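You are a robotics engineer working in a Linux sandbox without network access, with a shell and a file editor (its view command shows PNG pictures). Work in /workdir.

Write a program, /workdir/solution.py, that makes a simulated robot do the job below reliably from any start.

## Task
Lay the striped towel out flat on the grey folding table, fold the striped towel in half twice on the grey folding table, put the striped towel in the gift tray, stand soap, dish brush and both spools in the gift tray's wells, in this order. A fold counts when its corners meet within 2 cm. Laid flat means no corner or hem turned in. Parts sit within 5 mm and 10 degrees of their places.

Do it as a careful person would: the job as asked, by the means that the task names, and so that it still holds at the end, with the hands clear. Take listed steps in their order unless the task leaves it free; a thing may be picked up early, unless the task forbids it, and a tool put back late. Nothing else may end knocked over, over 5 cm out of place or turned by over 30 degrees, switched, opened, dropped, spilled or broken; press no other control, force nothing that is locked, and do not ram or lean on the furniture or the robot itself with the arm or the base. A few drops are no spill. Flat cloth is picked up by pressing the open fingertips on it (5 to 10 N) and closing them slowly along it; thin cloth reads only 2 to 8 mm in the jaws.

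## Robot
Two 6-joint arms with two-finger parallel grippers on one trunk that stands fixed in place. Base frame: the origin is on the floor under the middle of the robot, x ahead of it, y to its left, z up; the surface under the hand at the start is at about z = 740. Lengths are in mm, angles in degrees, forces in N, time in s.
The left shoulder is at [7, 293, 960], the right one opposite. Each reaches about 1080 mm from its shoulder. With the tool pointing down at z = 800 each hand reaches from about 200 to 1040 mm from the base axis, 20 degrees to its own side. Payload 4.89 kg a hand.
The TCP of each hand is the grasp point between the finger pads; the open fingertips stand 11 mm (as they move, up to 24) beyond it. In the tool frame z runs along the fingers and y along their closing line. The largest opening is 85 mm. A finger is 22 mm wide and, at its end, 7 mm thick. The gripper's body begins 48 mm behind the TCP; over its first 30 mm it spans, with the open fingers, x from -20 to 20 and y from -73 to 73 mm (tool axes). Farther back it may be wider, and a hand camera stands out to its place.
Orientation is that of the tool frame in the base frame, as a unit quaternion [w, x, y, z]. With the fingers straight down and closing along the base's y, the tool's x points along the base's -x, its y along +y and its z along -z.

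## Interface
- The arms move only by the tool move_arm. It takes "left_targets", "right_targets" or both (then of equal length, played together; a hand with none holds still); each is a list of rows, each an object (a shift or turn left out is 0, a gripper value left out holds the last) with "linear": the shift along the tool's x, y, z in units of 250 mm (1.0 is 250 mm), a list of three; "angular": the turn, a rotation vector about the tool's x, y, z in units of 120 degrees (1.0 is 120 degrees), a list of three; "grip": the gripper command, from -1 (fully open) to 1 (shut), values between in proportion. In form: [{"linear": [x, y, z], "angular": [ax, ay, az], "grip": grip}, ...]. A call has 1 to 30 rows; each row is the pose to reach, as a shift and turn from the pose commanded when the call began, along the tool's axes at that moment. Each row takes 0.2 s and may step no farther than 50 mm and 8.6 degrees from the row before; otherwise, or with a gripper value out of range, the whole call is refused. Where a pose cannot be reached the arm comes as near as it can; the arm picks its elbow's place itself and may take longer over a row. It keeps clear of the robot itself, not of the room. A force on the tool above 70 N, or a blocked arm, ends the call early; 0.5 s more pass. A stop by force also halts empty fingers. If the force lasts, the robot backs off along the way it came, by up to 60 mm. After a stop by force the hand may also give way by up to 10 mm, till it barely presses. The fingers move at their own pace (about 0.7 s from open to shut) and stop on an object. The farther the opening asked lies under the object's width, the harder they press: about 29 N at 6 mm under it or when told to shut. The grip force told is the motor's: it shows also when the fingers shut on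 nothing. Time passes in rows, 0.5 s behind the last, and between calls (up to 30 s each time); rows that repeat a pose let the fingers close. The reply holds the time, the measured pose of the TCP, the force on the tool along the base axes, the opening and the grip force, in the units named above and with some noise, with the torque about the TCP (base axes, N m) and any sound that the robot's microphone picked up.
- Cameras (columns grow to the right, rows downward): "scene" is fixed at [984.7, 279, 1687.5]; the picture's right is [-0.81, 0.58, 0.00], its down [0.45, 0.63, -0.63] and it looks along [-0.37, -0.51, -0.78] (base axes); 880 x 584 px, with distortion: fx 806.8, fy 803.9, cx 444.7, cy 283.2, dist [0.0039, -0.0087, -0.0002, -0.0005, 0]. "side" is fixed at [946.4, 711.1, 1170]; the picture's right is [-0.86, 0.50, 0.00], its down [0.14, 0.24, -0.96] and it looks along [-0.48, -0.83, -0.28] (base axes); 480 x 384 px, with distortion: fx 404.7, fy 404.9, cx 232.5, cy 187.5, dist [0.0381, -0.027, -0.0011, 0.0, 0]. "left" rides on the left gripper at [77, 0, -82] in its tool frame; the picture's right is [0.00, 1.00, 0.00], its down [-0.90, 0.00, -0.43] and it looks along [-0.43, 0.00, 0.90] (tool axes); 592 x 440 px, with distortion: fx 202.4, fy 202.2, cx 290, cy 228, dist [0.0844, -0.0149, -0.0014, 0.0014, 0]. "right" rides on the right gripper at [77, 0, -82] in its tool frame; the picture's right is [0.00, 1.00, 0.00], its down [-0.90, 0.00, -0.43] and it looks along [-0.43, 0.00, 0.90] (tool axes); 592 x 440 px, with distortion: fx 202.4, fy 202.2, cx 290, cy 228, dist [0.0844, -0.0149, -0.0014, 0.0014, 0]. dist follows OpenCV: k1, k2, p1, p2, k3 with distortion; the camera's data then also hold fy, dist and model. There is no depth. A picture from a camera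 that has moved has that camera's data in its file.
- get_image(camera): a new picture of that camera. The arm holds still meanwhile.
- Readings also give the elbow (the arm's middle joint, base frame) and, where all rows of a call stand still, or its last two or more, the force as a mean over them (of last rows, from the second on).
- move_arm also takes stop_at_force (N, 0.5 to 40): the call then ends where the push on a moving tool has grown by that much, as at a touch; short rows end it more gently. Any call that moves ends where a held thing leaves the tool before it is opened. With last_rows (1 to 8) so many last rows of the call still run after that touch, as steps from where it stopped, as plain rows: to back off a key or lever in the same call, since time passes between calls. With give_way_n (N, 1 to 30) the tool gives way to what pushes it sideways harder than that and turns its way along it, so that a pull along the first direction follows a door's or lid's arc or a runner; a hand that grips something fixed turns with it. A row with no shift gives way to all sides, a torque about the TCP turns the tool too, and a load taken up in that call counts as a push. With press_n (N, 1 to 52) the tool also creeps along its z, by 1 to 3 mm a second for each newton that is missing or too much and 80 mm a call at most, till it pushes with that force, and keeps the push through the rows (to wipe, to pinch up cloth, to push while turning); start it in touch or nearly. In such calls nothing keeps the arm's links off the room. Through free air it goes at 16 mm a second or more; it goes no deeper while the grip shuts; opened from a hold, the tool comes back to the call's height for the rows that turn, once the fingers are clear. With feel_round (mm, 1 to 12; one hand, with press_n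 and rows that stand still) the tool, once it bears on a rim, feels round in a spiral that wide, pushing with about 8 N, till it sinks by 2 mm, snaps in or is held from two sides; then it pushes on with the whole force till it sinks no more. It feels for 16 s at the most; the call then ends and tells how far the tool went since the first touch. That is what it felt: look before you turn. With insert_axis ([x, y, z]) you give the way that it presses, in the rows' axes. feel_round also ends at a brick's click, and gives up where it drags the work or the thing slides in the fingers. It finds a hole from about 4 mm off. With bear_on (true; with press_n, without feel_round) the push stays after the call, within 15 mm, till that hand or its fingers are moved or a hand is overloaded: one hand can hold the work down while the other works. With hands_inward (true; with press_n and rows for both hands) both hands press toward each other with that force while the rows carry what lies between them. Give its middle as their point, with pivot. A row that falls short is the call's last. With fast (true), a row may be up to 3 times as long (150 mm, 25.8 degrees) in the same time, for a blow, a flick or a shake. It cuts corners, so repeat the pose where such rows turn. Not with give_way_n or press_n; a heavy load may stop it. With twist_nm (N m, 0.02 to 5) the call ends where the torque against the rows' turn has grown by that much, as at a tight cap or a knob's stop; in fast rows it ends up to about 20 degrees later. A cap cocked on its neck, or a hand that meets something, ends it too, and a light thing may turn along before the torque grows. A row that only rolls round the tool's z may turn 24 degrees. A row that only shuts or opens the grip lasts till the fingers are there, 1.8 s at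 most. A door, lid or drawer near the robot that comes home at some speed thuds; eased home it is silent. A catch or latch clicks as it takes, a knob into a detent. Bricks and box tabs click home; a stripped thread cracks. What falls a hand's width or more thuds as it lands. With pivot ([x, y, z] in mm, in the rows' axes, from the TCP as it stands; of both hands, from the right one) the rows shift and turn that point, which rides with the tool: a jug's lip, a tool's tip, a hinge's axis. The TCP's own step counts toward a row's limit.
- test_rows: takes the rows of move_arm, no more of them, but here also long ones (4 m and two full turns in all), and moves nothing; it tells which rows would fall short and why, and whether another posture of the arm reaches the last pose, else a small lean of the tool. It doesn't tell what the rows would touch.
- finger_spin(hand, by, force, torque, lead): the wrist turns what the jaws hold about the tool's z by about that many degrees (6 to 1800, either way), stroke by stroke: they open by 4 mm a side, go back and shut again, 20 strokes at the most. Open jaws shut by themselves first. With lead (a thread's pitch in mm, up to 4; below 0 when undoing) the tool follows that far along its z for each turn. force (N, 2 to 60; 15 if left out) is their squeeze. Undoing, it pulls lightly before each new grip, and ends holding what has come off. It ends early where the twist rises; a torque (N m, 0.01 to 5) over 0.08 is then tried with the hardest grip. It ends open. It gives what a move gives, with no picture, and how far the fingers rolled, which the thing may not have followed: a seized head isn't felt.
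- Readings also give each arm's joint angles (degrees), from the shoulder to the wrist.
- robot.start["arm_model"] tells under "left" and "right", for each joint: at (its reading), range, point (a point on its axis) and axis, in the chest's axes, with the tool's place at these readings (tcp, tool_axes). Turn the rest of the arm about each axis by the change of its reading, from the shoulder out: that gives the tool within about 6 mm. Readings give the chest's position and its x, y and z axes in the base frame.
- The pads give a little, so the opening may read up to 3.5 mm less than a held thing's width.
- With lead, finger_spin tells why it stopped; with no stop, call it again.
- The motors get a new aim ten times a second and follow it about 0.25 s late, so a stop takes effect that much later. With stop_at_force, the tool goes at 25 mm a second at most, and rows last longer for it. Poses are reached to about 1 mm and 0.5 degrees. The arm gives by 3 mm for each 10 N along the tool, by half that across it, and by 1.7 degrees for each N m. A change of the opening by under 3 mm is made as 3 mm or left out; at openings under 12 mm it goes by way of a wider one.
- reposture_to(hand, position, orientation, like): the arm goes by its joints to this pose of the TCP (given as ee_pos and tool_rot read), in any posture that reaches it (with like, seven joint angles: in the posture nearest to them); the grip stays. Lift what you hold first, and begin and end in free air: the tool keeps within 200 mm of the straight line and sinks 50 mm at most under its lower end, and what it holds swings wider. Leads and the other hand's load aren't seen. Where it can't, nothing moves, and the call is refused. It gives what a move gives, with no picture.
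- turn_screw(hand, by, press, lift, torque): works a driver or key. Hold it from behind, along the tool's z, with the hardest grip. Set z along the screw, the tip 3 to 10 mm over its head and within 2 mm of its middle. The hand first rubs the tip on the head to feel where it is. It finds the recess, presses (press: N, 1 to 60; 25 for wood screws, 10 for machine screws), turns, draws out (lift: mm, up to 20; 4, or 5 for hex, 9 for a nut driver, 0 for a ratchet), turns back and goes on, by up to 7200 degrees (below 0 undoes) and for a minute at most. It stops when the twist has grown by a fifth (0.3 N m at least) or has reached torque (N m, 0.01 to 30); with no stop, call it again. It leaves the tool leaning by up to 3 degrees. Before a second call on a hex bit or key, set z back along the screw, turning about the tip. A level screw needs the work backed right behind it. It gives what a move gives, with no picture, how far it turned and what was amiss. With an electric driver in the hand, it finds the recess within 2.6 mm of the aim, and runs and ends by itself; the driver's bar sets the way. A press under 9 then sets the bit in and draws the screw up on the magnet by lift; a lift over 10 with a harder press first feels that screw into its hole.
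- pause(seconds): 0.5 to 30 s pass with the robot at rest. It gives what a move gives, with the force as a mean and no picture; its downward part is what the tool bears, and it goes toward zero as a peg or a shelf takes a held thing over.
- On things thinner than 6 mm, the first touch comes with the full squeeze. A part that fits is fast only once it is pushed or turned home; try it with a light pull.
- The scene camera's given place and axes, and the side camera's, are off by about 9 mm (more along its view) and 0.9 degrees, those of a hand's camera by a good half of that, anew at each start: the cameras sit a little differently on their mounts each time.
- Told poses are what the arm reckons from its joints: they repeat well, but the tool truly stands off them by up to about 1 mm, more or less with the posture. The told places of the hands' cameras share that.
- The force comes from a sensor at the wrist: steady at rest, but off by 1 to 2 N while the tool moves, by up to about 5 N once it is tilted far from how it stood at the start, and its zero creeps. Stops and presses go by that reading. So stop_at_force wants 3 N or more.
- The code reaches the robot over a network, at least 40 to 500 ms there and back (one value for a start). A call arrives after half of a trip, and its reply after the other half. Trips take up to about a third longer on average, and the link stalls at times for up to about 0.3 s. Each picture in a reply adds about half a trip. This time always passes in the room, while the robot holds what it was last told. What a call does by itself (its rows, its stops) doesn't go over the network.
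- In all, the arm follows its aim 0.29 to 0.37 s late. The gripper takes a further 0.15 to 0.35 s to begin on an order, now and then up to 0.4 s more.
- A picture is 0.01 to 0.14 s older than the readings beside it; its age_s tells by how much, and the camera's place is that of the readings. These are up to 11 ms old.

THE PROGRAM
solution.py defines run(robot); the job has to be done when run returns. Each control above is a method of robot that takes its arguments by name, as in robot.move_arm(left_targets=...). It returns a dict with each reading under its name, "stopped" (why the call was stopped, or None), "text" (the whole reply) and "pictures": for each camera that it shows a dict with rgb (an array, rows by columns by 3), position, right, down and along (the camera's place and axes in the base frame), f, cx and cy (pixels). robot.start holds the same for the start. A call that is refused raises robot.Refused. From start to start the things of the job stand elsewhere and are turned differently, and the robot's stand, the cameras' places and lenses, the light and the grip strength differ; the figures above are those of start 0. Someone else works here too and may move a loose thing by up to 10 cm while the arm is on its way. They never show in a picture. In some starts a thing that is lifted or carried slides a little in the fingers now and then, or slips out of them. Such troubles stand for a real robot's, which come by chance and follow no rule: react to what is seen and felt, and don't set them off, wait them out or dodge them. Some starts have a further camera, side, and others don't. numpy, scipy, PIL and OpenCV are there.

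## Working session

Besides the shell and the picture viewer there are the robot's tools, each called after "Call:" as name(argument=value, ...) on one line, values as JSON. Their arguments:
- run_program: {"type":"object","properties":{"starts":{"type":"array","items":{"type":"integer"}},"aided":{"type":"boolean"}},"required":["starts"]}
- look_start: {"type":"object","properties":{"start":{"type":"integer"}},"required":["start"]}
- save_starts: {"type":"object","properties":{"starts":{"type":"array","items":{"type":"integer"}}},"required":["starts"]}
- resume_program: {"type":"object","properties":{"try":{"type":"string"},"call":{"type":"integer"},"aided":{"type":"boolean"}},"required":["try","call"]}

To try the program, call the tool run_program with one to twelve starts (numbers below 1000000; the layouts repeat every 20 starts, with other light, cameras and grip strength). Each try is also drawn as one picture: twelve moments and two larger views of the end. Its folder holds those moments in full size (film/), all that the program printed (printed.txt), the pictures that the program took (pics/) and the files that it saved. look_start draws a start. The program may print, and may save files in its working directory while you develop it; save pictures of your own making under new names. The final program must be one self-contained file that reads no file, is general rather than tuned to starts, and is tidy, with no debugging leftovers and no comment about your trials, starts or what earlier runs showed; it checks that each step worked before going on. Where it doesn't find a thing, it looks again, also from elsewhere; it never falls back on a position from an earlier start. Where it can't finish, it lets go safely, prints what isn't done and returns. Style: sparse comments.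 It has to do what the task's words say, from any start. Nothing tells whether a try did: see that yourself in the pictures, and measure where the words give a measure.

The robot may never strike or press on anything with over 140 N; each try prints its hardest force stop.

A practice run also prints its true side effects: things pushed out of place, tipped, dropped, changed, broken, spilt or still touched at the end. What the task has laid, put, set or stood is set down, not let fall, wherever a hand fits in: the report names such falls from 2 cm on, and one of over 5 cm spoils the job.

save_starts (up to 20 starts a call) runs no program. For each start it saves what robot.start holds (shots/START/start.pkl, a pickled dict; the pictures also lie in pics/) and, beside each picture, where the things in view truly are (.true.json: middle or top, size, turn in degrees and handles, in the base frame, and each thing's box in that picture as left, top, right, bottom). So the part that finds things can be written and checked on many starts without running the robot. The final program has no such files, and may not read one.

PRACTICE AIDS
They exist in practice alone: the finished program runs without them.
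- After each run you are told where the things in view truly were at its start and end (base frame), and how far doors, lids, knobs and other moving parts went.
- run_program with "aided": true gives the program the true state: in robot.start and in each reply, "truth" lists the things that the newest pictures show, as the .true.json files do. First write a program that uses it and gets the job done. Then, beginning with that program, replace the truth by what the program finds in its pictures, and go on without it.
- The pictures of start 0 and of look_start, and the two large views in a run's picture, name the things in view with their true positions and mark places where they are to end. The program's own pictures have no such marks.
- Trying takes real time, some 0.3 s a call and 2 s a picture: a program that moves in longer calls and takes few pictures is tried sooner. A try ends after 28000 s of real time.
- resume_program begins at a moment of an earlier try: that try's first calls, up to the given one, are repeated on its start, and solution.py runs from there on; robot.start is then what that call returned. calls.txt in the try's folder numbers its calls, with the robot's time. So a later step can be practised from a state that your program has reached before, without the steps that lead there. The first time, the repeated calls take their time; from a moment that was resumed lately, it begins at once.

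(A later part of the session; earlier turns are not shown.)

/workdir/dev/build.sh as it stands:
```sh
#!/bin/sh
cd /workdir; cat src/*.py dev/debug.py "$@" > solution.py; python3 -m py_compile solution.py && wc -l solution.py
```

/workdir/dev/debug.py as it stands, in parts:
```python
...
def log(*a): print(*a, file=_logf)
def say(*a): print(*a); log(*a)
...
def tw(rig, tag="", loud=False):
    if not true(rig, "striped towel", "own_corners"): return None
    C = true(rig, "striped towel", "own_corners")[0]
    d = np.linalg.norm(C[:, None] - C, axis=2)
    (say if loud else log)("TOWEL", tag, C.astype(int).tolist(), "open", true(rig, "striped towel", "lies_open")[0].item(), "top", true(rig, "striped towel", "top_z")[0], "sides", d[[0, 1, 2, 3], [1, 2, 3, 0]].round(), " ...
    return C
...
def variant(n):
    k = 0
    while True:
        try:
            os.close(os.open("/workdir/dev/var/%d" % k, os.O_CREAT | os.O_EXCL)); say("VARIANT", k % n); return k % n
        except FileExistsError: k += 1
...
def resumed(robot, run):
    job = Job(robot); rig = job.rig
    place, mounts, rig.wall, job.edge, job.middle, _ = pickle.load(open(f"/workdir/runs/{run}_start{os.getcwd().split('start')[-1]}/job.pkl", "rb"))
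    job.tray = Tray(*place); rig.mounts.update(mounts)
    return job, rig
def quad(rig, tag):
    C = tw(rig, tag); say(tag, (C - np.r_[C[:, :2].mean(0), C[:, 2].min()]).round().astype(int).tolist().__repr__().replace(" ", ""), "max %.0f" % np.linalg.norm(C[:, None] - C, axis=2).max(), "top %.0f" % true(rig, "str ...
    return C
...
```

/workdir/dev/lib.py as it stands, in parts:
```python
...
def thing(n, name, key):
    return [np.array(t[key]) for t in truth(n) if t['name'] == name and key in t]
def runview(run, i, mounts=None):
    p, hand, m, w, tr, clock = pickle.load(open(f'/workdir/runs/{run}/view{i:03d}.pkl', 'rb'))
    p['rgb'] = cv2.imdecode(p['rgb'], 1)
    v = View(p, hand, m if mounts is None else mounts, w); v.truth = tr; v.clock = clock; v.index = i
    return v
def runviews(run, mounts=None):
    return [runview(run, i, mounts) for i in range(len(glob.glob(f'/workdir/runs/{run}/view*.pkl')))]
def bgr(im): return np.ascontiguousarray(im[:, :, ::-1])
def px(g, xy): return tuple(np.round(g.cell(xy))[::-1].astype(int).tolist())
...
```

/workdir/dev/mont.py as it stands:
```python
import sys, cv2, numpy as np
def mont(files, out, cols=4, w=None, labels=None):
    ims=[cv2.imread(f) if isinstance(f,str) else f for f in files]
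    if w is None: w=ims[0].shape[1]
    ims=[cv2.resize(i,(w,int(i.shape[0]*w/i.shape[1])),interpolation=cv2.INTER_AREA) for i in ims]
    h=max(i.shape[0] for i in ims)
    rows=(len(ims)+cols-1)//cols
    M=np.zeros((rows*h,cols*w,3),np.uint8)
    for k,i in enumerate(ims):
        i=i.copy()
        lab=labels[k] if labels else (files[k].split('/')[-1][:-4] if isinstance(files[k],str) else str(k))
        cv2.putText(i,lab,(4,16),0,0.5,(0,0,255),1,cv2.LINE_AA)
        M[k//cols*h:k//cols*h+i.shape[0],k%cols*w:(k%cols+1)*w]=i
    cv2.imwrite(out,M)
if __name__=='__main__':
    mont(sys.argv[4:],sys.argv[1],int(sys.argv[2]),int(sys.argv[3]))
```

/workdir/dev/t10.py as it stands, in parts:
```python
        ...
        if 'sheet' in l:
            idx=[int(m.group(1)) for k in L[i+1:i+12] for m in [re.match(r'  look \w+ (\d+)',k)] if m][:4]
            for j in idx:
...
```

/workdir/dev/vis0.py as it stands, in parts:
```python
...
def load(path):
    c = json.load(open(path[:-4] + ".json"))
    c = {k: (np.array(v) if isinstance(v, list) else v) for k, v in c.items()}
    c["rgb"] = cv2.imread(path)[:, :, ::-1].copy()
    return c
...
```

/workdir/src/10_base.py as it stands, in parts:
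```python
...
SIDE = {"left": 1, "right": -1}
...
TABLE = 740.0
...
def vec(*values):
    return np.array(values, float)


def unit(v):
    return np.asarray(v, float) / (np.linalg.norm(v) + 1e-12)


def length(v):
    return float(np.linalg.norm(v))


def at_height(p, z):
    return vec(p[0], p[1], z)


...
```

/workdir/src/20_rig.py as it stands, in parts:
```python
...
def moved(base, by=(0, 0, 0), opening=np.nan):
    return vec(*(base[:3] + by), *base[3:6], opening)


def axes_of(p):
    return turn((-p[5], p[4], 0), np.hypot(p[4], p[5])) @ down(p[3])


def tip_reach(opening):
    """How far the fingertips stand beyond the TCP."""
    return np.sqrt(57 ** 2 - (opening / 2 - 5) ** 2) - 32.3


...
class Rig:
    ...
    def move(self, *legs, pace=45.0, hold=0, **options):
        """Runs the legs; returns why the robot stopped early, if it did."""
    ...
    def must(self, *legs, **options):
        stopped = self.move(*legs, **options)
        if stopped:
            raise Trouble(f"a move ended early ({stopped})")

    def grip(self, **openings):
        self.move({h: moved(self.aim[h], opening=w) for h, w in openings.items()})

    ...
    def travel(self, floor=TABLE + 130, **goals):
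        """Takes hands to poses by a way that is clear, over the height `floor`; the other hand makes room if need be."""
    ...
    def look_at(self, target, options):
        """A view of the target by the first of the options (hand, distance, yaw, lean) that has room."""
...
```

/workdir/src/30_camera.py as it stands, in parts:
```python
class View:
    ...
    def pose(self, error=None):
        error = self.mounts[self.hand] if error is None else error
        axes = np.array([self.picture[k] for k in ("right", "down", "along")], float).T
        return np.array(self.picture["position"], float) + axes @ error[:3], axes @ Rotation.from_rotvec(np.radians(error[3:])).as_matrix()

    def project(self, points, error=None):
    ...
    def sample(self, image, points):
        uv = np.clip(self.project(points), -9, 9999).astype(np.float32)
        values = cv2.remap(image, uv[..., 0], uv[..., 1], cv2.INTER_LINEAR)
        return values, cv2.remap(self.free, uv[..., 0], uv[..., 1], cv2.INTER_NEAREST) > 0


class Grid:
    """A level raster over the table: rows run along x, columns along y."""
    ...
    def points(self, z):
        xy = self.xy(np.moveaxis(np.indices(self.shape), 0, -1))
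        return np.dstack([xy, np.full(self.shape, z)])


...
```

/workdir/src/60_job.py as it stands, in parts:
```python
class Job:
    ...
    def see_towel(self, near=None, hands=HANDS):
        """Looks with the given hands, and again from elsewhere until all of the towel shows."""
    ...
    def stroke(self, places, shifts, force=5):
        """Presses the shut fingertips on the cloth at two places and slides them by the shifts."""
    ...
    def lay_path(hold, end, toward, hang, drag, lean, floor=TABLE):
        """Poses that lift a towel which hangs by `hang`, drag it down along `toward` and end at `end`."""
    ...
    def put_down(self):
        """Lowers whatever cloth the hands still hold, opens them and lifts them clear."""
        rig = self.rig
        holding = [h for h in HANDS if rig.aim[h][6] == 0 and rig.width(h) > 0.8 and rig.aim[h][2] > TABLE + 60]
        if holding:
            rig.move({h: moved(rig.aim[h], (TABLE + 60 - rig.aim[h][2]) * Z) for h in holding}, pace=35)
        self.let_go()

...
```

View /workdir/runs/031_start4/film.png

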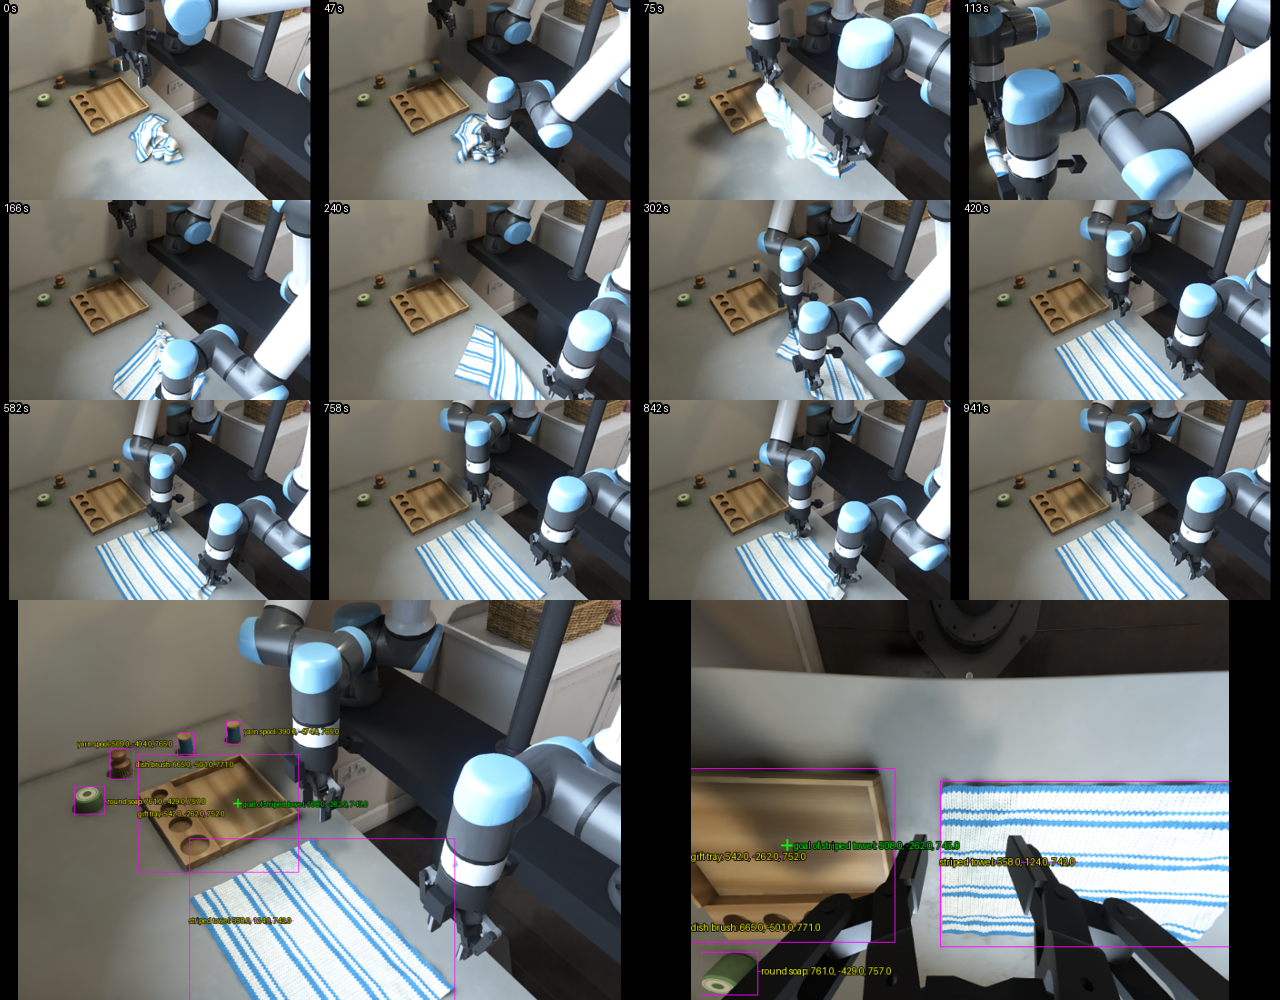

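```bash
cd /workdir && awk '$2>380 && $2<392' runs/031_start4/calls.txt | head; awk '$2>398 && $2<406' runs/031_start7/calls.txt; cat > dev/e10.py <<'E'
def tuck(rig):
    rig.move({"left": moved(rig.aim["left"])})
    C3 = tw(rig); C = C3[:, :2]
    d = np.linalg.norm(C[:, None] - C, axis=2); i = int(np.argmin(d.sum(1)))
    a, b, o = C[(i + 1) % 4], C[(i + 3) % 4], C[(i + 2) % 4]
    hem, side = (a, b) if i % 2 == 0 else (b, a)
    I = min((hem + s * 265 * unit(vec(-(o - hem)[1], (o - hem)[0]) if False else side - o) * 0 + (side - o) for s in (1,)), key=lambda p: 0)
    return i, I, C[i], o, C3[i, 2]
def run(robot):
    job, rig = resumed(robot, "031")
    for f in (2, 4, 8, 2, 4, 15):
        job.see_towel(); i, I, T, o, z = tuck(rig); n = unit(T - I); size = length(T - I)
        say("tuck", i, (T - I).round(), "z", z, "next force", f)
        if size < 8: break
        s = (size / 2 + 15) * n
        job.stroke([I + 0.5 * (T - I) + 8 * n, o + 14 * unit(I - o)], [s, s], f)
    job.see_towel(); i, I, T, o, z = tuck(rig); say("tuck", i, (T - I).round(), "z", z)
E
sh dev/build.sh dev/e10.py
```

```text
190 380.6 s move_arm
191 382.8 s move_arm
192 384.1 s move_arm
193 386.1 s move_arm
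194 386.2 s get_image
195 386.3 s get_image
196 389.3 s move_arm
197 390.7 s move_arm
201 399.4 s move_arm
202 400.8 s move_arm
203 403.1 s move_arm
204 403.2 s get_image
205 403.4 s get_image
1101 solution.py
```

Call:
resume_program(try="031_start4", call=193, aided=true)

```text
start 4: the program ran to its end; ended at 485 s after 82 calls; force stops 0; side effects: none; picture: runs/032_start4/film.png
truly, at the start (base frame, mm): striped towel middle [488.0, 21.0, 760.0], its own corners [[451.0, 143.0, 741.0], [535.0, 72.0, 741.0], [397.0, -31.0, 762.0], [589.0, 65.0, 741.0]], 27% lying open; grey folding table top [688.0, 103.0, 740.0], turned -90.0 degrees; gift tray top [508.0, -262.0, 745.0], turned -90.0 degrees; round soap middle [761.0, -429.0, 757.0], turned 94.0 degrees; dish brush middle [665.0, -501.0, 771.0], turned 72.0 degrees; yarn spool middle [390.0, -474.0, 765.0], turned 177.0 degrees; yarn spool middle [509.0, -494.0, 765.0], turned 98.0 degrees; gift tray middle [542.0, -262.0, 752.0], turned -90.0 degrees
truly, at the end (base frame, mm): striped towel middle [441.0, 12.0, 744.0], its own corners [[332.0, 223.0, 747.0], [306.0, -168.0, 742.0], [566.0, -136.0, 741.0], [487.0, 111.0, 743.0]], 80% lying open; grey folding table top [688.0, 103.0, 740.0], turned -90.0 degrees; gift tray top [508.0, -262.0, 745.0], turned -90.0 degrees; round soap middle [761.0, -429.0, 757.0], turned 94.0 degrees; dish brush middle [665.0, -501.0, 771.0], turned 72.0 degrees; yarn spool middle [390.0, -474.0, 765.0], turned 177.0 degrees; yarn spool middle [509.0, -494.0, 765.0], turned 98.0 degrees; gift tray middle [542.0, -262.0, 752.0], turned -90.0 degrees
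tuck 3 [-36. -38.] z 741.0 next force 2
tuck 3 [-53. -51.] z 742.0 next force 4
tuck 3 [-71. -62.] z 744.0 next force 8
tuck 3 [-75. -65.] z 743.0 next force 2
tuck 3 [-91. -79.] z 741.0 next force 4
tuck 3 [-125. -105.] z 743.0 next force 15
tuck 3 [-105. -144.] z 743.0
```

Call:
resume_program(try="031_start7", call=203, aided=true)

```text
start 7: the program ran to its end; ended at 480 s after 70 calls; force stops 0; side effects: none; picture: runs/033_start7/film.png
truly, at the start (base frame, mm): striped towel middle [447.0, 17.0, 761.0], its own corners [[352.0, 93.0, 741.0], [469.0, 75.0, 741.0], [401.0, -38.0, 755.0], [473.0, 103.0, 742.0]], 24% lying open; grey folding table top [638.0, 53.0, 740.0], turned -90.0 degrees; gift tray top [458.0, -312.0, 745.0], turned -90.0 degrees; round soap middle [598.0, -587.0, 757.0], turned -42.0 degrees; dish brush middle [496.0, -564.0, 771.0], turned 122.0 degrees; yarn spool middle [387.0, -500.0, 765.0], turned -5.0 degrees; yarn spool middle [768.0, -408.0, 765.0], turned 103.0 degrees; gift tray middle [492.0, -312.0, 752.0], turned -90.0 degrees
truly, at the end (base frame, mm): striped towel middle [512.0, 31.0, 742.0], its own corners [[395.0, 235.0, 752.0], [372.0, -159.0, 743.0], [636.0, -171.0, 744.0], [643.0, 211.0, 752.0]], 98% lying open; grey folding table top [638.0, 53.0, 740.0], turned -90.0 degrees; gift tray top [458.0, -312.0, 745.0], turned -90.0 degrees; round soap middle [598.0, -587.0, 757.0], turned -42.0 degrees; dish brush middle [496.0, -564.0, 771.0], turned 122.0 degrees; yarn spool middle [387.0, -500.0, 765.0], turned -5.0 degrees; yarn spool middle [768.0, -408.0, 765.0], turned 103.0 degrees; gift tray middle [492.0, -312.0, 752.0], turned -90.0 degrees
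truly, parts that move: right window handle turns from 0 (shut) to 90 (open) degrees: 0 at the start, 0 to 0 on the way, 0 at the end
tuck 3 [-11.  -5.] z 755.0 next force 2
tuck 3 [-13.  -7.] z 753.0 next force 4
tuck 3 [-15. -11.] z 753.0 next force 8
tuck 3 [-15. -12.] z 752.0 next force 2
tuck 3 [-15. -13.] z 752.0 next force 4
tuck 3 [-16. -13.] z 752.0 next force 15
tuck 3 [-16. -12.] z 752.0
```

```bash
cd /workdir && cat > dev/t13.py <<'E'
exec(open('/workdir/dev/lib.py').read())
rows=[]
for run in sys.argv[1:]:
    V=runviews(run); ims=[]
    for v in V:
        if v.hand!='left': continue
        C=np.array([o for o in v.truth if o['name']=='striped towel'][0]['own_corners'])
        g=Grid(C[3,:2],90,0.8); im=bgr(v.sample(v.rgb,g.points(744))[0]); cv2.circle(im,px(g,C[3]),2,(0,0,255),-1); ims.append(im)
    rows.append(np.hstack((ims+[ims[0]*0]*7)[:7]))
cv2.imwrite('/workdir/view/a.png',np.vstack(rows))
E
python3 dev/t13.py 032_start4 033_start7
```

```text
(no output)
```

View /workdir/view/a.png

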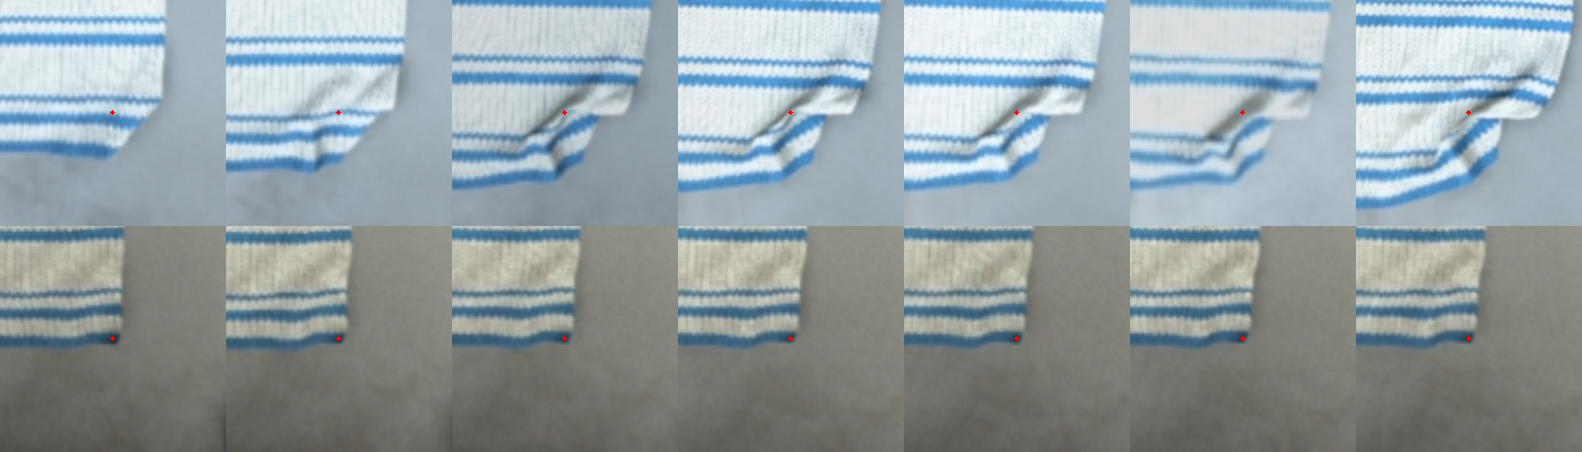

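```bash
cd /workdir && cat > dev/f2.py <<'E'
import sys,re,glob,numpy as np
for d in sorted(glob.glob('/workdir/runs/%s_start*'%sys.argv[1])):
    L=open(d+'/log.txt').read().split('\n'); on=False; out=[]; w=''
    for l in L:
        m=re.findall(r' w([\d.]+)',l)
        if len(m)==2: w='/'.join(m)
        if l.startswith('TOWEL F1'): on=True
        elif on and l.startswith('TOWEL'):
            C=np.array(eval(re.search(r'\[\[.*\]\]',l).group(0))); tag=l.split('[[')[0].split()[-1]
            if tag=='pinched' and not out: out.append('w'+w); continue
            if tag=='hanging': out.append('hang w%s z%s x%s y%s'%(w,C[:,2]-C[:,2].min(),C[:,0]-C[:,0].min(),C[:,1]-C[:,1].min()))
            if tag in('laid','F2'): out.append('%s x%s y%s z%s'%(tag,C[:,0]-C[:,0].max(),C[:,1]-C[:,1].max(),C[:,2]-740))
    if out: print(d.split('start')[1], re.sub(' +',' ',' | '.join(out)).replace('[ ','['))
E
python3 dev/f2.py 031; cat > dev/t14.py <<'E'
exec(open('/workdir/dev/lib.py').read())
for n in (10,7,3,12): print(n, pickle.load(open(f'/workdir/runs/031_start{n}/job.pkl','rb'))[2:5], thing(n,'grey folding table','top'))
a=cv2.imread(sorted(glob.glob('/workdir/runs/031_start7/film/*'))[-1]); b=bgr(runview('031_start7',97).rgb); c=bgr(runview('031_start7',93).rgb)
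cv2.imwrite('/workdir/view/a.png',np.hstack([cv2.resize(x,(int(x.shape[1]*330/x.shape[0]),330)) for x in (a,b,c)]))
E
python3 dev/t14.py
```

```text
0 w6.5/4.4 | hang w6.0/3.6 z[1 14 4 0] x[13 26 0 4] y[1 0 4 0] | laid x[0 -14 -8 -3] y[-2 -1 0 -3] z[2 8 1 1] | F2 x[0 -14 -9 -4] y[-2 -1 0 -3] z[2 9 1 1]
1 w5.3/5.5 | hang w5.3/3.7 z[0 2 0 16] x[0 3 13 16] y[14 11 0 8] | laid x[-11 -2 0 -16] y[0 -6 -16 -7] z[1 1 5 7] | F2 x[-11 -3 0 -16] y[0 -6 -16 -7] z[1 1 5 7]
11 w5.3/3.6 | hang w4.8/3.1 z[0 7 15 12] x[13 0 41 24] y[9 4 9 0] | laid x[0 -9 -12 -12] y[0 0 0 -7] z[2 1 7 6] | F2 x[0 -8 -12 -11] y[0 0 0 -7] z[2 1 7 6]
12 w4.0/7.3 | hang w4.0/3.5 z[10 0 5 17] x[3 0 27 31] y[10 2 0 2] | laid x[-19 -2 0 -13] y[0 -9 -13 -12] z[7 2 3 11] | F2 x[-18 -1 0 -13] y[0 -9 -12 -11] z[7 2 3 12]
3 w6.3/4.0 | hang w4.4/4.0 z[0 13 31 27] x[3 0 17 12] y[0 7 21 15] | laid x[0 -22 -26 -24] y[-29 -21 0 -8] z[1 1 5 1] | F2 x[0 -22 -26 -24] y[-29 -20 0 -7] z[1 1 5 1]
6 w4.3/8.8 | hang w4.3/3.6 z[13 0 23 23] x[0 1 18 31] y[14 2 5 0] | laid x[-18 0 -13 -17] y[0 -11 -10 -14] z[2 1 5 7] | F2 x[-18 0 -12 -17] y[0 -11 -11 -14] z[1 1 5 8]
8 w4.0/4.0 | hang w4.0/3.6 z[5 0 8 18] x[0 6 4 21] y[11 5 3 0] | laid x[-17 0 -4 -17] y[0 -8 -14 -12] z[5 10 8 20] | F2 x[-17 0 -3 -17] y[0 -8 -15 -12] z[5 9 8 20]
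10 (np.float64(-589.3636391553878), np.float64(441.2855226315595), array([641.3, 125.6])) [array([788., 103., 740.])]
7 (np.float64(-637.6682420040589), np.float64(291.4773327142647), array([560. ,  75.3])) [array([638.,  53., 740.])]
3 (np.float64(-587.2934521100985), np.float64(435.166704539491), array([635.2, 125.7])) [array([788., 103., 740.])]
12 (np.float64(-640.194813989573), np.float64(385.0726300533745), array([585.1,  74.8])) [array([738.,  53., 740.])]
```

View /workdir/view/a.png

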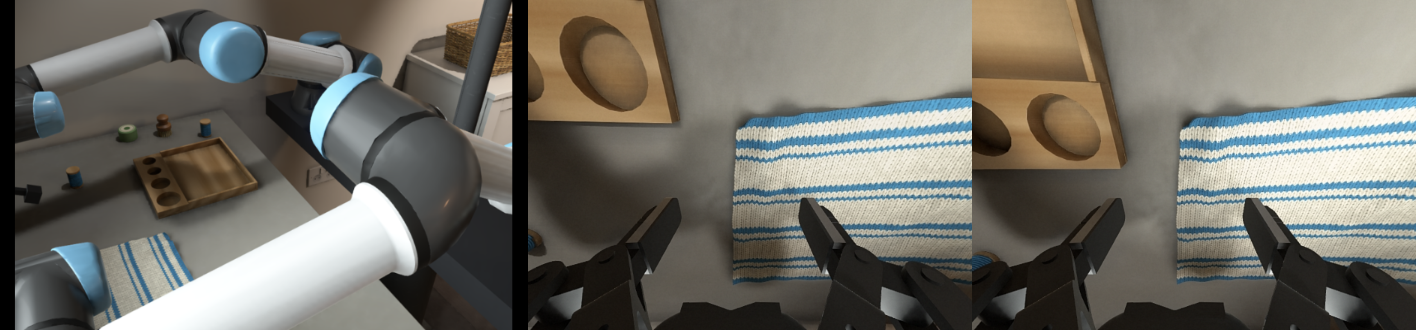

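```bash
cd /workdir && cat > dev/f3.py <<'E'
import sys,re,glob,numpy as np
for d in sorted(glob.glob('/workdir/runs/%s_start*'%sys.argv[1])):
    L=open(d+'/log.txt').read().split('\n'); C0=None
    for i,l in enumerate(L):
        if l.startswith('TOWEL'):
            C=np.array(eval(re.search(r'\[\[.*\]\]',l).group(0))); tag=l.split('[[')[0].split()[-1]
            if tag=='F1': C0=C
            elif tag=='pinched' and C0 is not None:
                p=re.findall(r'p\[ *([-\d.]+) +([-\d.]+) +([-\d.]+) *\].*?f\[(.*?)\] w([\d.]+)',L[i-1])
                print(d.split('start')[1],'rel',(C0[:,0]-float(p[0][0])).round(),'z0',C0[:,2]-740,'dx',C[:,0]-C0[:,0],'dy',C[:,1]-C0[:,1],[(q[2],re.sub(' +',' ',q[3]),q[4]) for q in p]); C0=None
E
python3 dev/f3.py 031; grep -n "" runs/031_start12/calls.txt | sed -n '150,175p' | cut -d: -f2 | tr '\n' ';'; grep "TOWEL.* pinched" runs/031_start{12,6,8}/log.txt | cut -c1-50
```

```text
0 rel [ 131.  125. -141. -137.] z0 [1 3 4 1] dx [-28 -31  32  32] dy [3 1 0 0] [('766.2', '-0.4 -0.4 13.6', '6.5'), ('765.6', '-3.5 1. 12.1', '4.4')]
1 rel [-142. -139.  126.  124.] z0 [8 6 1 4] dx [ 34  33 -27 -29] dy [3 3 0 0] [('766.7', '-2.6 -1.1 13.2', '5.3'), ('767.3', ' 0.3 3.3 12.7', '5.5')]
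11 rel [-142. -140.  124.  125.] z0 [ 1 14  3  1] dx [ 34  34 -30 -30] dy [1 1 0 0] [('766.8', ' 1.2 -2.8 11.8', '5.3'), ('766.4', '-1.2 -0.1 12.1', '3.6')]
12 rel [-141. -140.  127.  125.] z0 [2 1 1 6] dx [ 34  34 -26 -30] dy [3 3 0 0] [('766.7', '-1.5 0.1 11. ', '4.0'), ('766.1', '-1.5 0.8 12.4', '7.3')]
3 rel [-150. -141.  125.  115.] z0 [3 2 5 1] dx [ 30  31 -30 -28] dy [0 0 1 0] [('767.2', '-2.4 -0.4 12.9', '6.3'), ('765.7', ' 2. 2.6 11. ', '4.0')]
6 rel [-142. -143.  125.  123.] z0 [5 1 1 4] dx [ 33  33 -36 -41] dy [5 4 5 3] [('766.2', '-0.7 -0.6 11.5', '4.3'), ('765.9', ' 0.1 1.5 11.8', '8.8')]
8 rel [-140. -139.  126.  119.] z0 [ 2  1  1 13] dx [ 33  33 -37 -34] dy [1 1 5 1] [('766.3', '-1.3 -3. 10.8', '4.0'), ('766.1', '-2.1 4.3 10.6', '4.0')]
150 275.4 s move_arm;151 275.5 s get_image;152 282.2 s move_arm;153 282.2 s get_image;154 282.3 s get_image;155 289.5 s move_arm;156 290.6 s move_arm;157 292.8 s move_arm;158 297.5 s move_arm;159 301.2 s move_arm;160 304.3 s move_arm;161 305.8 s move_arm;162 307.9 s move_arm;163 309.4 s move_arm;164 310.4 s move_arm;165 315.9 s move_arm;166 316.0 s get_image;167 316.1 s get_image;168 318.4 s move_arm;169 318.5 s get_image;170 321.4 s move_arm;171 321.4 s get_image;172 321.5 s get_image;173 323.8 s move_arm;174 323.8 s get_image;175 323.9 s get_image;runs/031_start12/log.txt:TOWEL 251s pinched [[440,
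runs/031_start12/log.txt:TOWEL 298s pinched [[486,
runs/031_start12/log.txt:TOWEL 336s stow pinched [
runs/031_start6/log.txt:TOWEL 226s pinched [[427, 
runs/031_start6/log.txt:TOWEL 272s pinched [[462, 
runs/031_start6/log.txt:TOWEL 312s stow pinched [[
runs/031_start8/log.txt:TOWEL 536s pinched [[466, 
runs/031_start8/log.txt:TOWEL 581s pinched [[493, 
runs/031_start8/log.txt:TOWEL 619s stow pinched [[
```

```bash
cd /workdir && rm -f dev/var/*; cat > dev/e11.py <<'E'
def close(job, hold, w0, w1, force):
    rig = job.rig
    rig.must({h: pose(at_height(p, TABLE + tip_reach(w0) + 12), p[3], opening=w0) for h, p in hold.items()}, pace=30)
    rig.move({h: moved(rig.aim[h]) for h in hold}, hold=5, press_n=force)
    rig.move(*({h: moved(rig.aim[h], 0.5 * (tip_reach(w) - tip_reach(w0)) * Z, w) for h in hold} for w in [*np.linspace(w0, w1, 5)[1:], w1]), press_n=force)
def run(robot):
    job, rig = resumed(robot, "031")
    rig.move({"left": moved(rig.aim["left"])})
    k = variant(9)
    stages, lean = [([(82, 28), (66, 0)], 40), ([(66, 7)], 40), ([(82, 14), (80, 0)], 40), ([(82, 28), (66, 0)], 15), ([(66, 10)], 40)][k]
    C = tw(rig); m = C[:, :2].mean(0); x = C[:, 0][np.argsort(C[:, 0])]
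    top = [C[i] for i in (0, 3)]; far = max(p[0] for p in top)
    hold = {h: pose((far - 124.6, m[1] - u, TABLE + 60), -90 * SIDE[h], opening=stages[0][0]) for h, u in (("left", 22), ("right", 170))}
    rig.travel(**hold)
    for i, (a, b) in enumerate(stages):
        close(job, hold, a, b, 12)
        if i + 1 < len(stages):
            rig.move({h: moved(rig.aim[h], 14 * Z) for h in hold}, pace=7); rig.grip(**{h: stages[i + 1][0] for h in hold})
    quad(rig, "pinched")
    deep = sum(a - b * (b > 12) for a, b in stages) / 2
    hold = {h: moved(rig.aim[h]) for h in hold}; toward = vec(-1, 0)
    path = job.lay_path(hold, vec(600, job.middle[1]) + (69 - deep + 26) * toward, toward, 143 - deep, 55, lean)
    rig.move(*path[:2], pace=25, hold=3); quad(rig, "hanging")
    rig.move(*path[2:], pace=22); quad(rig, "laid")
    rig.grip(**{h: 24 for h in hold}); rig.move({h: moved(p, -(deep + 14) * axes_of(p)[:, 2]) for h, p in path[-1].items()}, pace=15)
    job.put_down()
    v = rig.look_at(vec(600, job.middle[1], 750), [("right", 230, 0, (0, 0))]); cv2.imwrite("end.png", bgr(v.rgb)[40:300, 140:440]); quad(rig, "F2")
E
sh dev/build.sh dev/e11.py
```

```text
1111 solution.py
```

Call:
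resume_program(try="031_start12", call=154, aided=true)

```text
start 12: the program ran to its end; ended at 322 s after 18 calls; force stops 0; side effects: none; picture: runs/034_start12/film.png
truly, at the start (base frame, mm): striped towel middle [501.0, -56.0, 761.0], its own corners [[408.0, 29.0, 741.0], [539.0, 2.0, 741.0], [439.0, -143.0, 742.0], [522.0, 18.0, 744.0]], 22% lying open; grey folding table top [738.0, 53.0, 740.0], turned -90.0 degrees; gift tray top [558.0, -312.0, 745.0], turned -90.0 degrees; round soap middle [745.0, -512.0, 757.0], turned -103.0 degrees; dish brush middle [447.0, -489.0, 771.0], turned 93.0 degrees; yarn spool middle [525.0, -550.0, 765.0], turned -8.0 degrees; yarn spool middle [859.0, -541.0, 765.0], turned -146.0 degrees; gift tray middle [592.0, -312.0, 752.0], turned -90.0 degrees
truly, at the end (base frame, mm): striped towel middle [597.0, 76.0, 745.0], its own corners [[655.0, 169.0, 746.0], [667.0, 161.0, 742.0], [659.0, 173.0, 748.0], [648.0, 175.0, 753.0]], 27% lying open; grey folding table top [738.0, 53.0, 740.0], turned -90.0 degrees; gift tray top [558.0, -312.0, 745.0], turned -90.0 degrees; round soap middle [745.0, -512.0, 757.0], turned -103.0 degrees; dish brush middle [447.0, -489.0, 771.0], turned 93.0 degrees; yarn spool middle [525.0, -550.0, 765.0], turned -8.0 degrees; yarn spool middle [859.0, -541.0, 765.0], turned -146.0 degrees; folded baby jumper middle [573.0, 605.0, 802.0], turned -90.0 degrees; gift tray middle [592.0, -312.0, 752.0], turned -90.0 degrees
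VARIANT 0
pinched [[-76,-1,1],[-75,-3,0],[77,2,0],[75,1,5]] max 153 top 780 w 7.3 9.2
hanging [[-5,-2,4],[-6,-8,0],[-2,4,11],[13,6,22]] max 32 top 889 w 6.8 7.7
laid [[-3,-1,3],[10,-8,0],[1,3,5],[-9,5,8]] max 24 top 788 w 6.4 6.4
F2 [[-2,0,4],[10,-8,0],[2,4,6],[-9,6,11]] max 26 top 762 w 50.4 85.1
```

```bash
cd /workdir && cat > dev/stack.py <<'E'
exec(open('/workdir/dev/lib.py').read())
import re
ims=[]
for d in sorted(glob.glob('/workdir/runs/%s_start*'%sys.argv[1])):
    L=open(d+'/log.txt').read().split('\n'); run=os.path.basename(d)
    for i,l in enumerate(L):
        if l.startswith('TOWEL F2') or l.startswith('TOWEL TRAY'):
            C=np.array(eval(re.search(r'\[\[.*\]\]',l).group(0)),float)
            idx=[int(m.group(1)) for k in L[i+1:i+10] for m in [re.match(r'  look \w+ (\d+)',k)] if m][:4]
            if not idx or np.ptp(C[:,:2],axis=0).max()>40: continue
            V=[runview(run,j) for j in idx]; v=min(V,key=lambda v:length(v.project(C.mean(0))-(290,165)))
            g=Grid(C[:,:2].mean(0)-14,45,0.35); im=bgr(v.sample(v.rgb,g.points(C[:,2].mean()))[0])
            for k in np.argsort(C[:,2]): cv2.circle(im,px(g,C[k]),2,(0,0,255),-1); cv2.putText(im,'%d'%(C[k,2]-740),tuple(np.add(px(g,C[k]),(3,-3)).tolist()),0,0.35,(0,0,255))
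            cv2.putText(im,run[9:]+l[5:10],(2,12),0,0.45,(0,0,0)); ims.append(im)
while len(ims)%6: ims.append(ims[0]*0)
cv2.imwrite('/workdir/view/a.png',np.vstack([np.hstack(ims[i:i+6]) for i in range(0,len(ims),6)]))
E
python3 dev/stack.py 031
```

```text
(no output)
```

View /workdir/view/a.png

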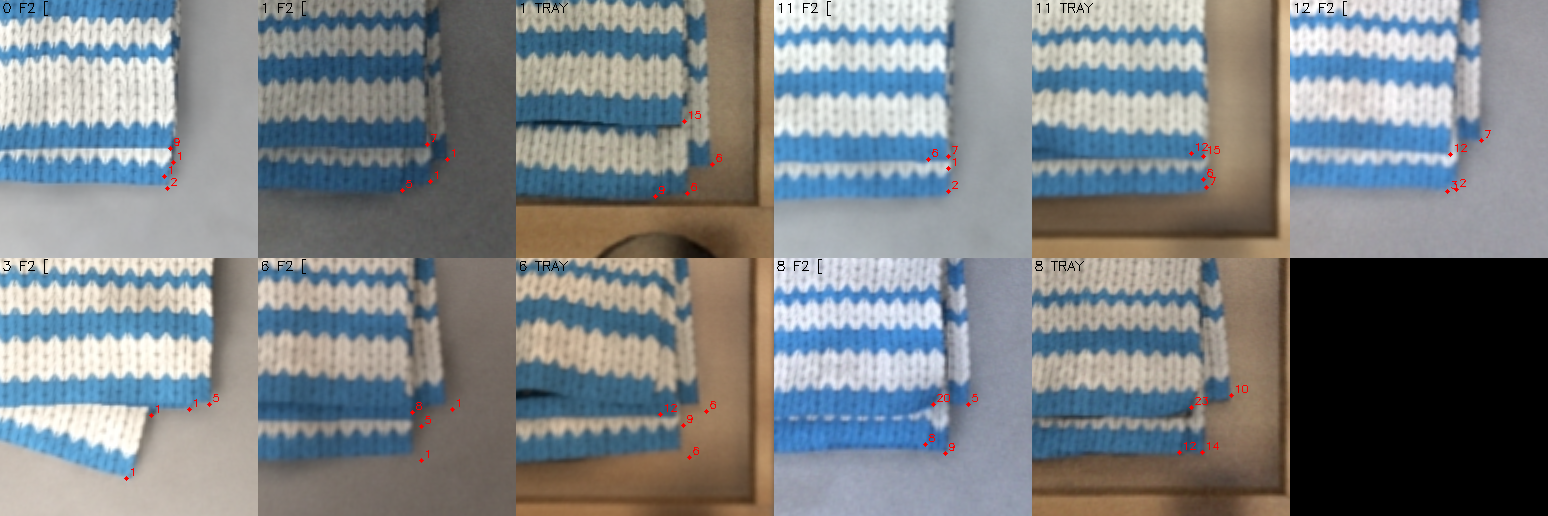

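Call:
resume_program(try="031_start12", call=154, aided=true)

```text
start 12: the program ran to its end; ended at 314 s after 13 calls; force stops 0; side effects: none; picture: runs/035_start12/film.png
truly, at the start (base frame, mm): striped towel middle [501.0, -56.0, 761.0], its own corners [[408.0, 29.0, 741.0], [539.0, 2.0, 741.0], [439.0, -143.0, 742.0], [522.0, 18.0, 744.0]], 22% lying open; grey folding table top [738.0, 53.0, 740.0], turned -90.0 degrees; gift tray top [558.0, -312.0, 745.0], turned -90.0 degrees; round soap middle [745.0, -512.0, 757.0], turned -103.0 degrees; dish brush middle [447.0, -489.0, 771.0], turned 93.0 degrees; yarn spool middle [525.0, -550.0, 765.0], turned -8.0 degrees; yarn spool middle [859.0, -541.0, 765.0], turned -146.0 degrees; gift tray middle [592.0, -312.0, 752.0], turned -90.0 degrees
truly, at the end (base frame, mm): striped towel middle [593.0, 78.0, 744.0], its own corners [[652.0, 174.0, 746.0], [660.0, 170.0, 744.0], [661.0, 170.0, 746.0], [646.0, 175.0, 752.0]], 27% lying open; grey folding table top [738.0, 53.0, 740.0], turned -90.0 degrees; gift tray top [558.0, -312.0, 745.0], turned -90.0 degrees; round soap middle [745.0, -512.0, 757.0], turned -103.0 degrees; dish brush middle [447.0, -489.0, 771.0], turned 93.0 degrees; yarn spool middle [525.0, -550.0, 765.0], turned -8.0 degrees; yarn spool middle [859.0, -541.0, 765.0], turned -146.0 degrees; folded baby jumper middle [573.0, 605.0, 802.0], turned -90.0 degrees; gift tray middle [592.0, -312.0, 752.0], turned -90.0 degrees
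VARIANT 1
pinched [[-104,2,1],[-104,0,0],[106,-2,0],[102,2,5]] max 211 top 769 w 7.3 9.9
hanging [[-8,2,2],[-8,-3,0],[5,-1,2],[10,2,18]] max 26 top 906 w 5.9 7.3
laid [[-2,2,2],[6,-2,0],[6,-2,2],[-8,4,7]] max 17 top 778 w 5.9 7.3
F2 [[-3,2,2],[5,-2,0],[6,-2,2],[-9,3,8]] max 17 top 759 w 49.9 85.1
```

Call:
resume_program(try="031_start12", call=154, aided=true)

```text
start 12: the program ran to its end; ended at 322 s after 18 calls; force stops 0; side effects: none; picture: runs/036_start12/film.png
truly, at the start (base frame, mm): striped towel middle [501.0, -56.0, 761.0], its own corners [[408.0, 29.0, 741.0], [539.0, 2.0, 741.0], [439.0, -143.0, 742.0], [522.0, 18.0, 744.0]], 22% lying open; grey folding table top [738.0, 53.0, 740.0], turned -90.0 degrees; gift tray top [558.0, -312.0, 745.0], turned -90.0 degrees; round soap middle [745.0, -512.0, 757.0], turned -103.0 degrees; dish brush middle [447.0, -489.0, 771.0], turned 93.0 degrees; yarn spool middle [525.0, -550.0, 765.0], turned -8.0 degrees; yarn spool middle [859.0, -541.0, 765.0], turned -146.0 degrees; gift tray middle [592.0, -312.0, 752.0], turned -90.0 degrees
truly, at the end (base frame, mm): striped towel middle [602.0, 82.0, 744.0], its own corners [[660.0, 179.0, 748.0], [670.0, 175.0, 745.0], [667.0, 172.0, 747.0], [653.0, 176.0, 752.0]], 26% lying open; grey folding table top [738.0, 53.0, 740.0], turned -90.0 degrees; gift tray top [558.0, -312.0, 745.0], turned -90.0 degrees; round soap middle [745.0, -512.0, 757.0], turned -103.0 degrees; dish brush middle [447.0, -489.0, 771.0], turned 93.0 degrees; yarn spool middle [525.0, -550.0, 765.0], turned -8.0 degrees; yarn spool middle [859.0, -541.0, 765.0], turned -146.0 degrees; folded baby jumper middle [573.0, 605.0, 802.0], turned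 -90.0 degrees; gift tray middle [592.0, -312.0, 752.0], turned -90.0 degrees
VARIANT 2
pinched [[-68,1,2],[-66,-1,0],[72,-1,0],[62,1,6]] max 141 top 788 w 7.9 12.1
hanging [[-12,0,2],[-11,0,0],[7,-2,5],[16,2,23]] max 36 top 882 w 7.3 11.7
laid [[-1,3,2],[8,-1,0],[4,-2,2],[-11,1,5]] max 20 top 794 w 6.8 11.7
F2 [[-2,4,3],[8,0,0],[4,-4,2],[-10,0,7]] max 18 top 755 w 49.5 85.1
```

Call:
resume_program(try="031_start12", call=154, aided=true)

```text
start 12: the program ran to its end; ended at 323 s after 18 calls; force stops 0; side effects: none; picture: runs/037_start12/film.png
truly, at the start (base frame, mm): striped towel middle [501.0, -56.0, 761.0], its own corners [[408.0, 29.0, 741.0], [539.0, 2.0, 741.0], [439.0, -143.0, 742.0], [522.0, 18.0, 744.0]], 22% lying open; grey folding table top [738.0, 53.0, 740.0], turned -90.0 degrees; gift tray top [558.0, -312.0, 745.0], turned -90.0 degrees; round soap middle [745.0, -512.0, 757.0], turned -103.0 degrees; dish brush middle [447.0, -489.0, 771.0], turned 93.0 degrees; yarn spool middle [525.0, -550.0, 765.0], turned -8.0 degrees; yarn spool middle [859.0, -541.0, 765.0], turned -146.0 degrees; gift tray middle [592.0, -312.0, 752.0], turned -90.0 degrees
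truly, at the end (base frame, mm): striped towel middle [586.0, 76.0, 745.0], its own corners [[651.0, 166.0, 746.0], [660.0, 165.0, 748.0], [652.0, 164.0, 749.0], [640.0, 170.0, 753.0]], 25% lying open; grey folding table top [738.0, 53.0, 740.0], turned -90.0 degrees; gift tray top [558.0, -312.0, 745.0], turned -90.0 degrees; round soap middle [745.0, -512.0, 757.0], turned -103.0 degrees; dish brush middle [447.0, -489.0, 771.0], turned 93.0 degrees; yarn spool middle [525.0, -550.0, 765.0], turned -8.0 degrees; yarn spool middle [859.0, -541.0, 765.0], turned -146.0 degrees; folded baby jumper middle [573.0, 605.0, 802.0], turned -90.0 degrees; gift tray middle [592.0, -312.0, 752.0], turned -90.0 degrees
VARIANT 3
pinched [[-80,0,1],[-80,-2,0],[84,-1,0],[76,2,6]] max 165 top 781 w 5.9 7.3
hanging [[-9,-2,3],[-8,-2,0],[2,-1,13],[14,4,27]] max 35 top 890 w 5.5 6.8
laid [[0,0,0],[9,-1,3],[2,-2,3],[-10,3,6]] max 20 top 790 w 5.5 6.8
F2 [[0,0,0],[9,-1,2],[1,-2,3],[-11,4,7]] max 21 top 762 w 49.5 85.1
```

Call:
resume_program(try="031_start12", call=154, aided=true)

```text
start 12: the program ran to its end; ended at 312 s after 13 calls; force stops 0; side effects: none; picture: runs/038_start12/film.png
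truly, at the start (base frame, mm): striped towel middle [501.0, -56.0, 761.0], its own corners [[408.0, 29.0, 741.0], [539.0, 2.0, 741.0], [439.0, -143.0, 742.0], [522.0, 18.0, 744.0]], 22% lying open; grey folding table top [738.0, 53.0, 740.0], turned -90.0 degrees; gift tray top [558.0, -312.0, 745.0], turned -90.0 degrees; round soap middle [745.0, -512.0, 757.0], turned -103.0 degrees; dish brush middle [447.0, -489.0, 771.0], turned 93.0 degrees; yarn spool middle [525.0, -550.0, 765.0], turned -8.0 degrees; yarn spool middle [859.0, -541.0, 765.0], turned -146.0 degrees; gift tray middle [592.0, -312.0, 752.0], turned -90.0 degrees
truly, at the end (base frame, mm): striped towel middle [611.0, 123.0, 756.0], its own corners [[618.0, 207.0, 741.0], [634.0, 204.0, 745.0], [630.0, 218.0, 760.0], [622.0, 212.0, 775.0]], 16% lying open; grey folding table top [738.0, 53.0, 740.0], turned -90.0 degrees; gift tray top [558.0, -312.0, 745.0], turned -90.0 degrees; round soap middle [745.0, -512.0, 757.0], turned -103.0 degrees; dish brush middle [447.0, -489.0, 771.0], turned 93.0 degrees; yarn spool middle [525.0, -550.0, 765.0], turned -8.0 degrees; yarn spool middle [859.0, -541.0, 765.0], turned -146.0 degrees; folded baby jumper middle [573.0, 605.0, 802.0], turned -90.0 degrees; gift tray middle [592.0, -312.0, 752.0], turned -90.0 degrees
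VARIANT 4
pinched [[-106,2,1],[-106,-2,0],[108,-2,0],[104,2,5]] max 215 top 768 w 12.1 11.2
hanging [[-22,1,1],[-14,5,0],[18,-3,20],[18,-4,34]] max 51 top 909 w 10.3 9.9
laid [[-10,-2,0],[6,-4,8],[6,7,30],[-2,-2,44]] max 45 top 793 w 10.3 9.9
F2 [[-8,-3,0],[8,-6,4],[4,8,19],[-4,2,34]] max 35 top 791 w 50.4 84.7
```

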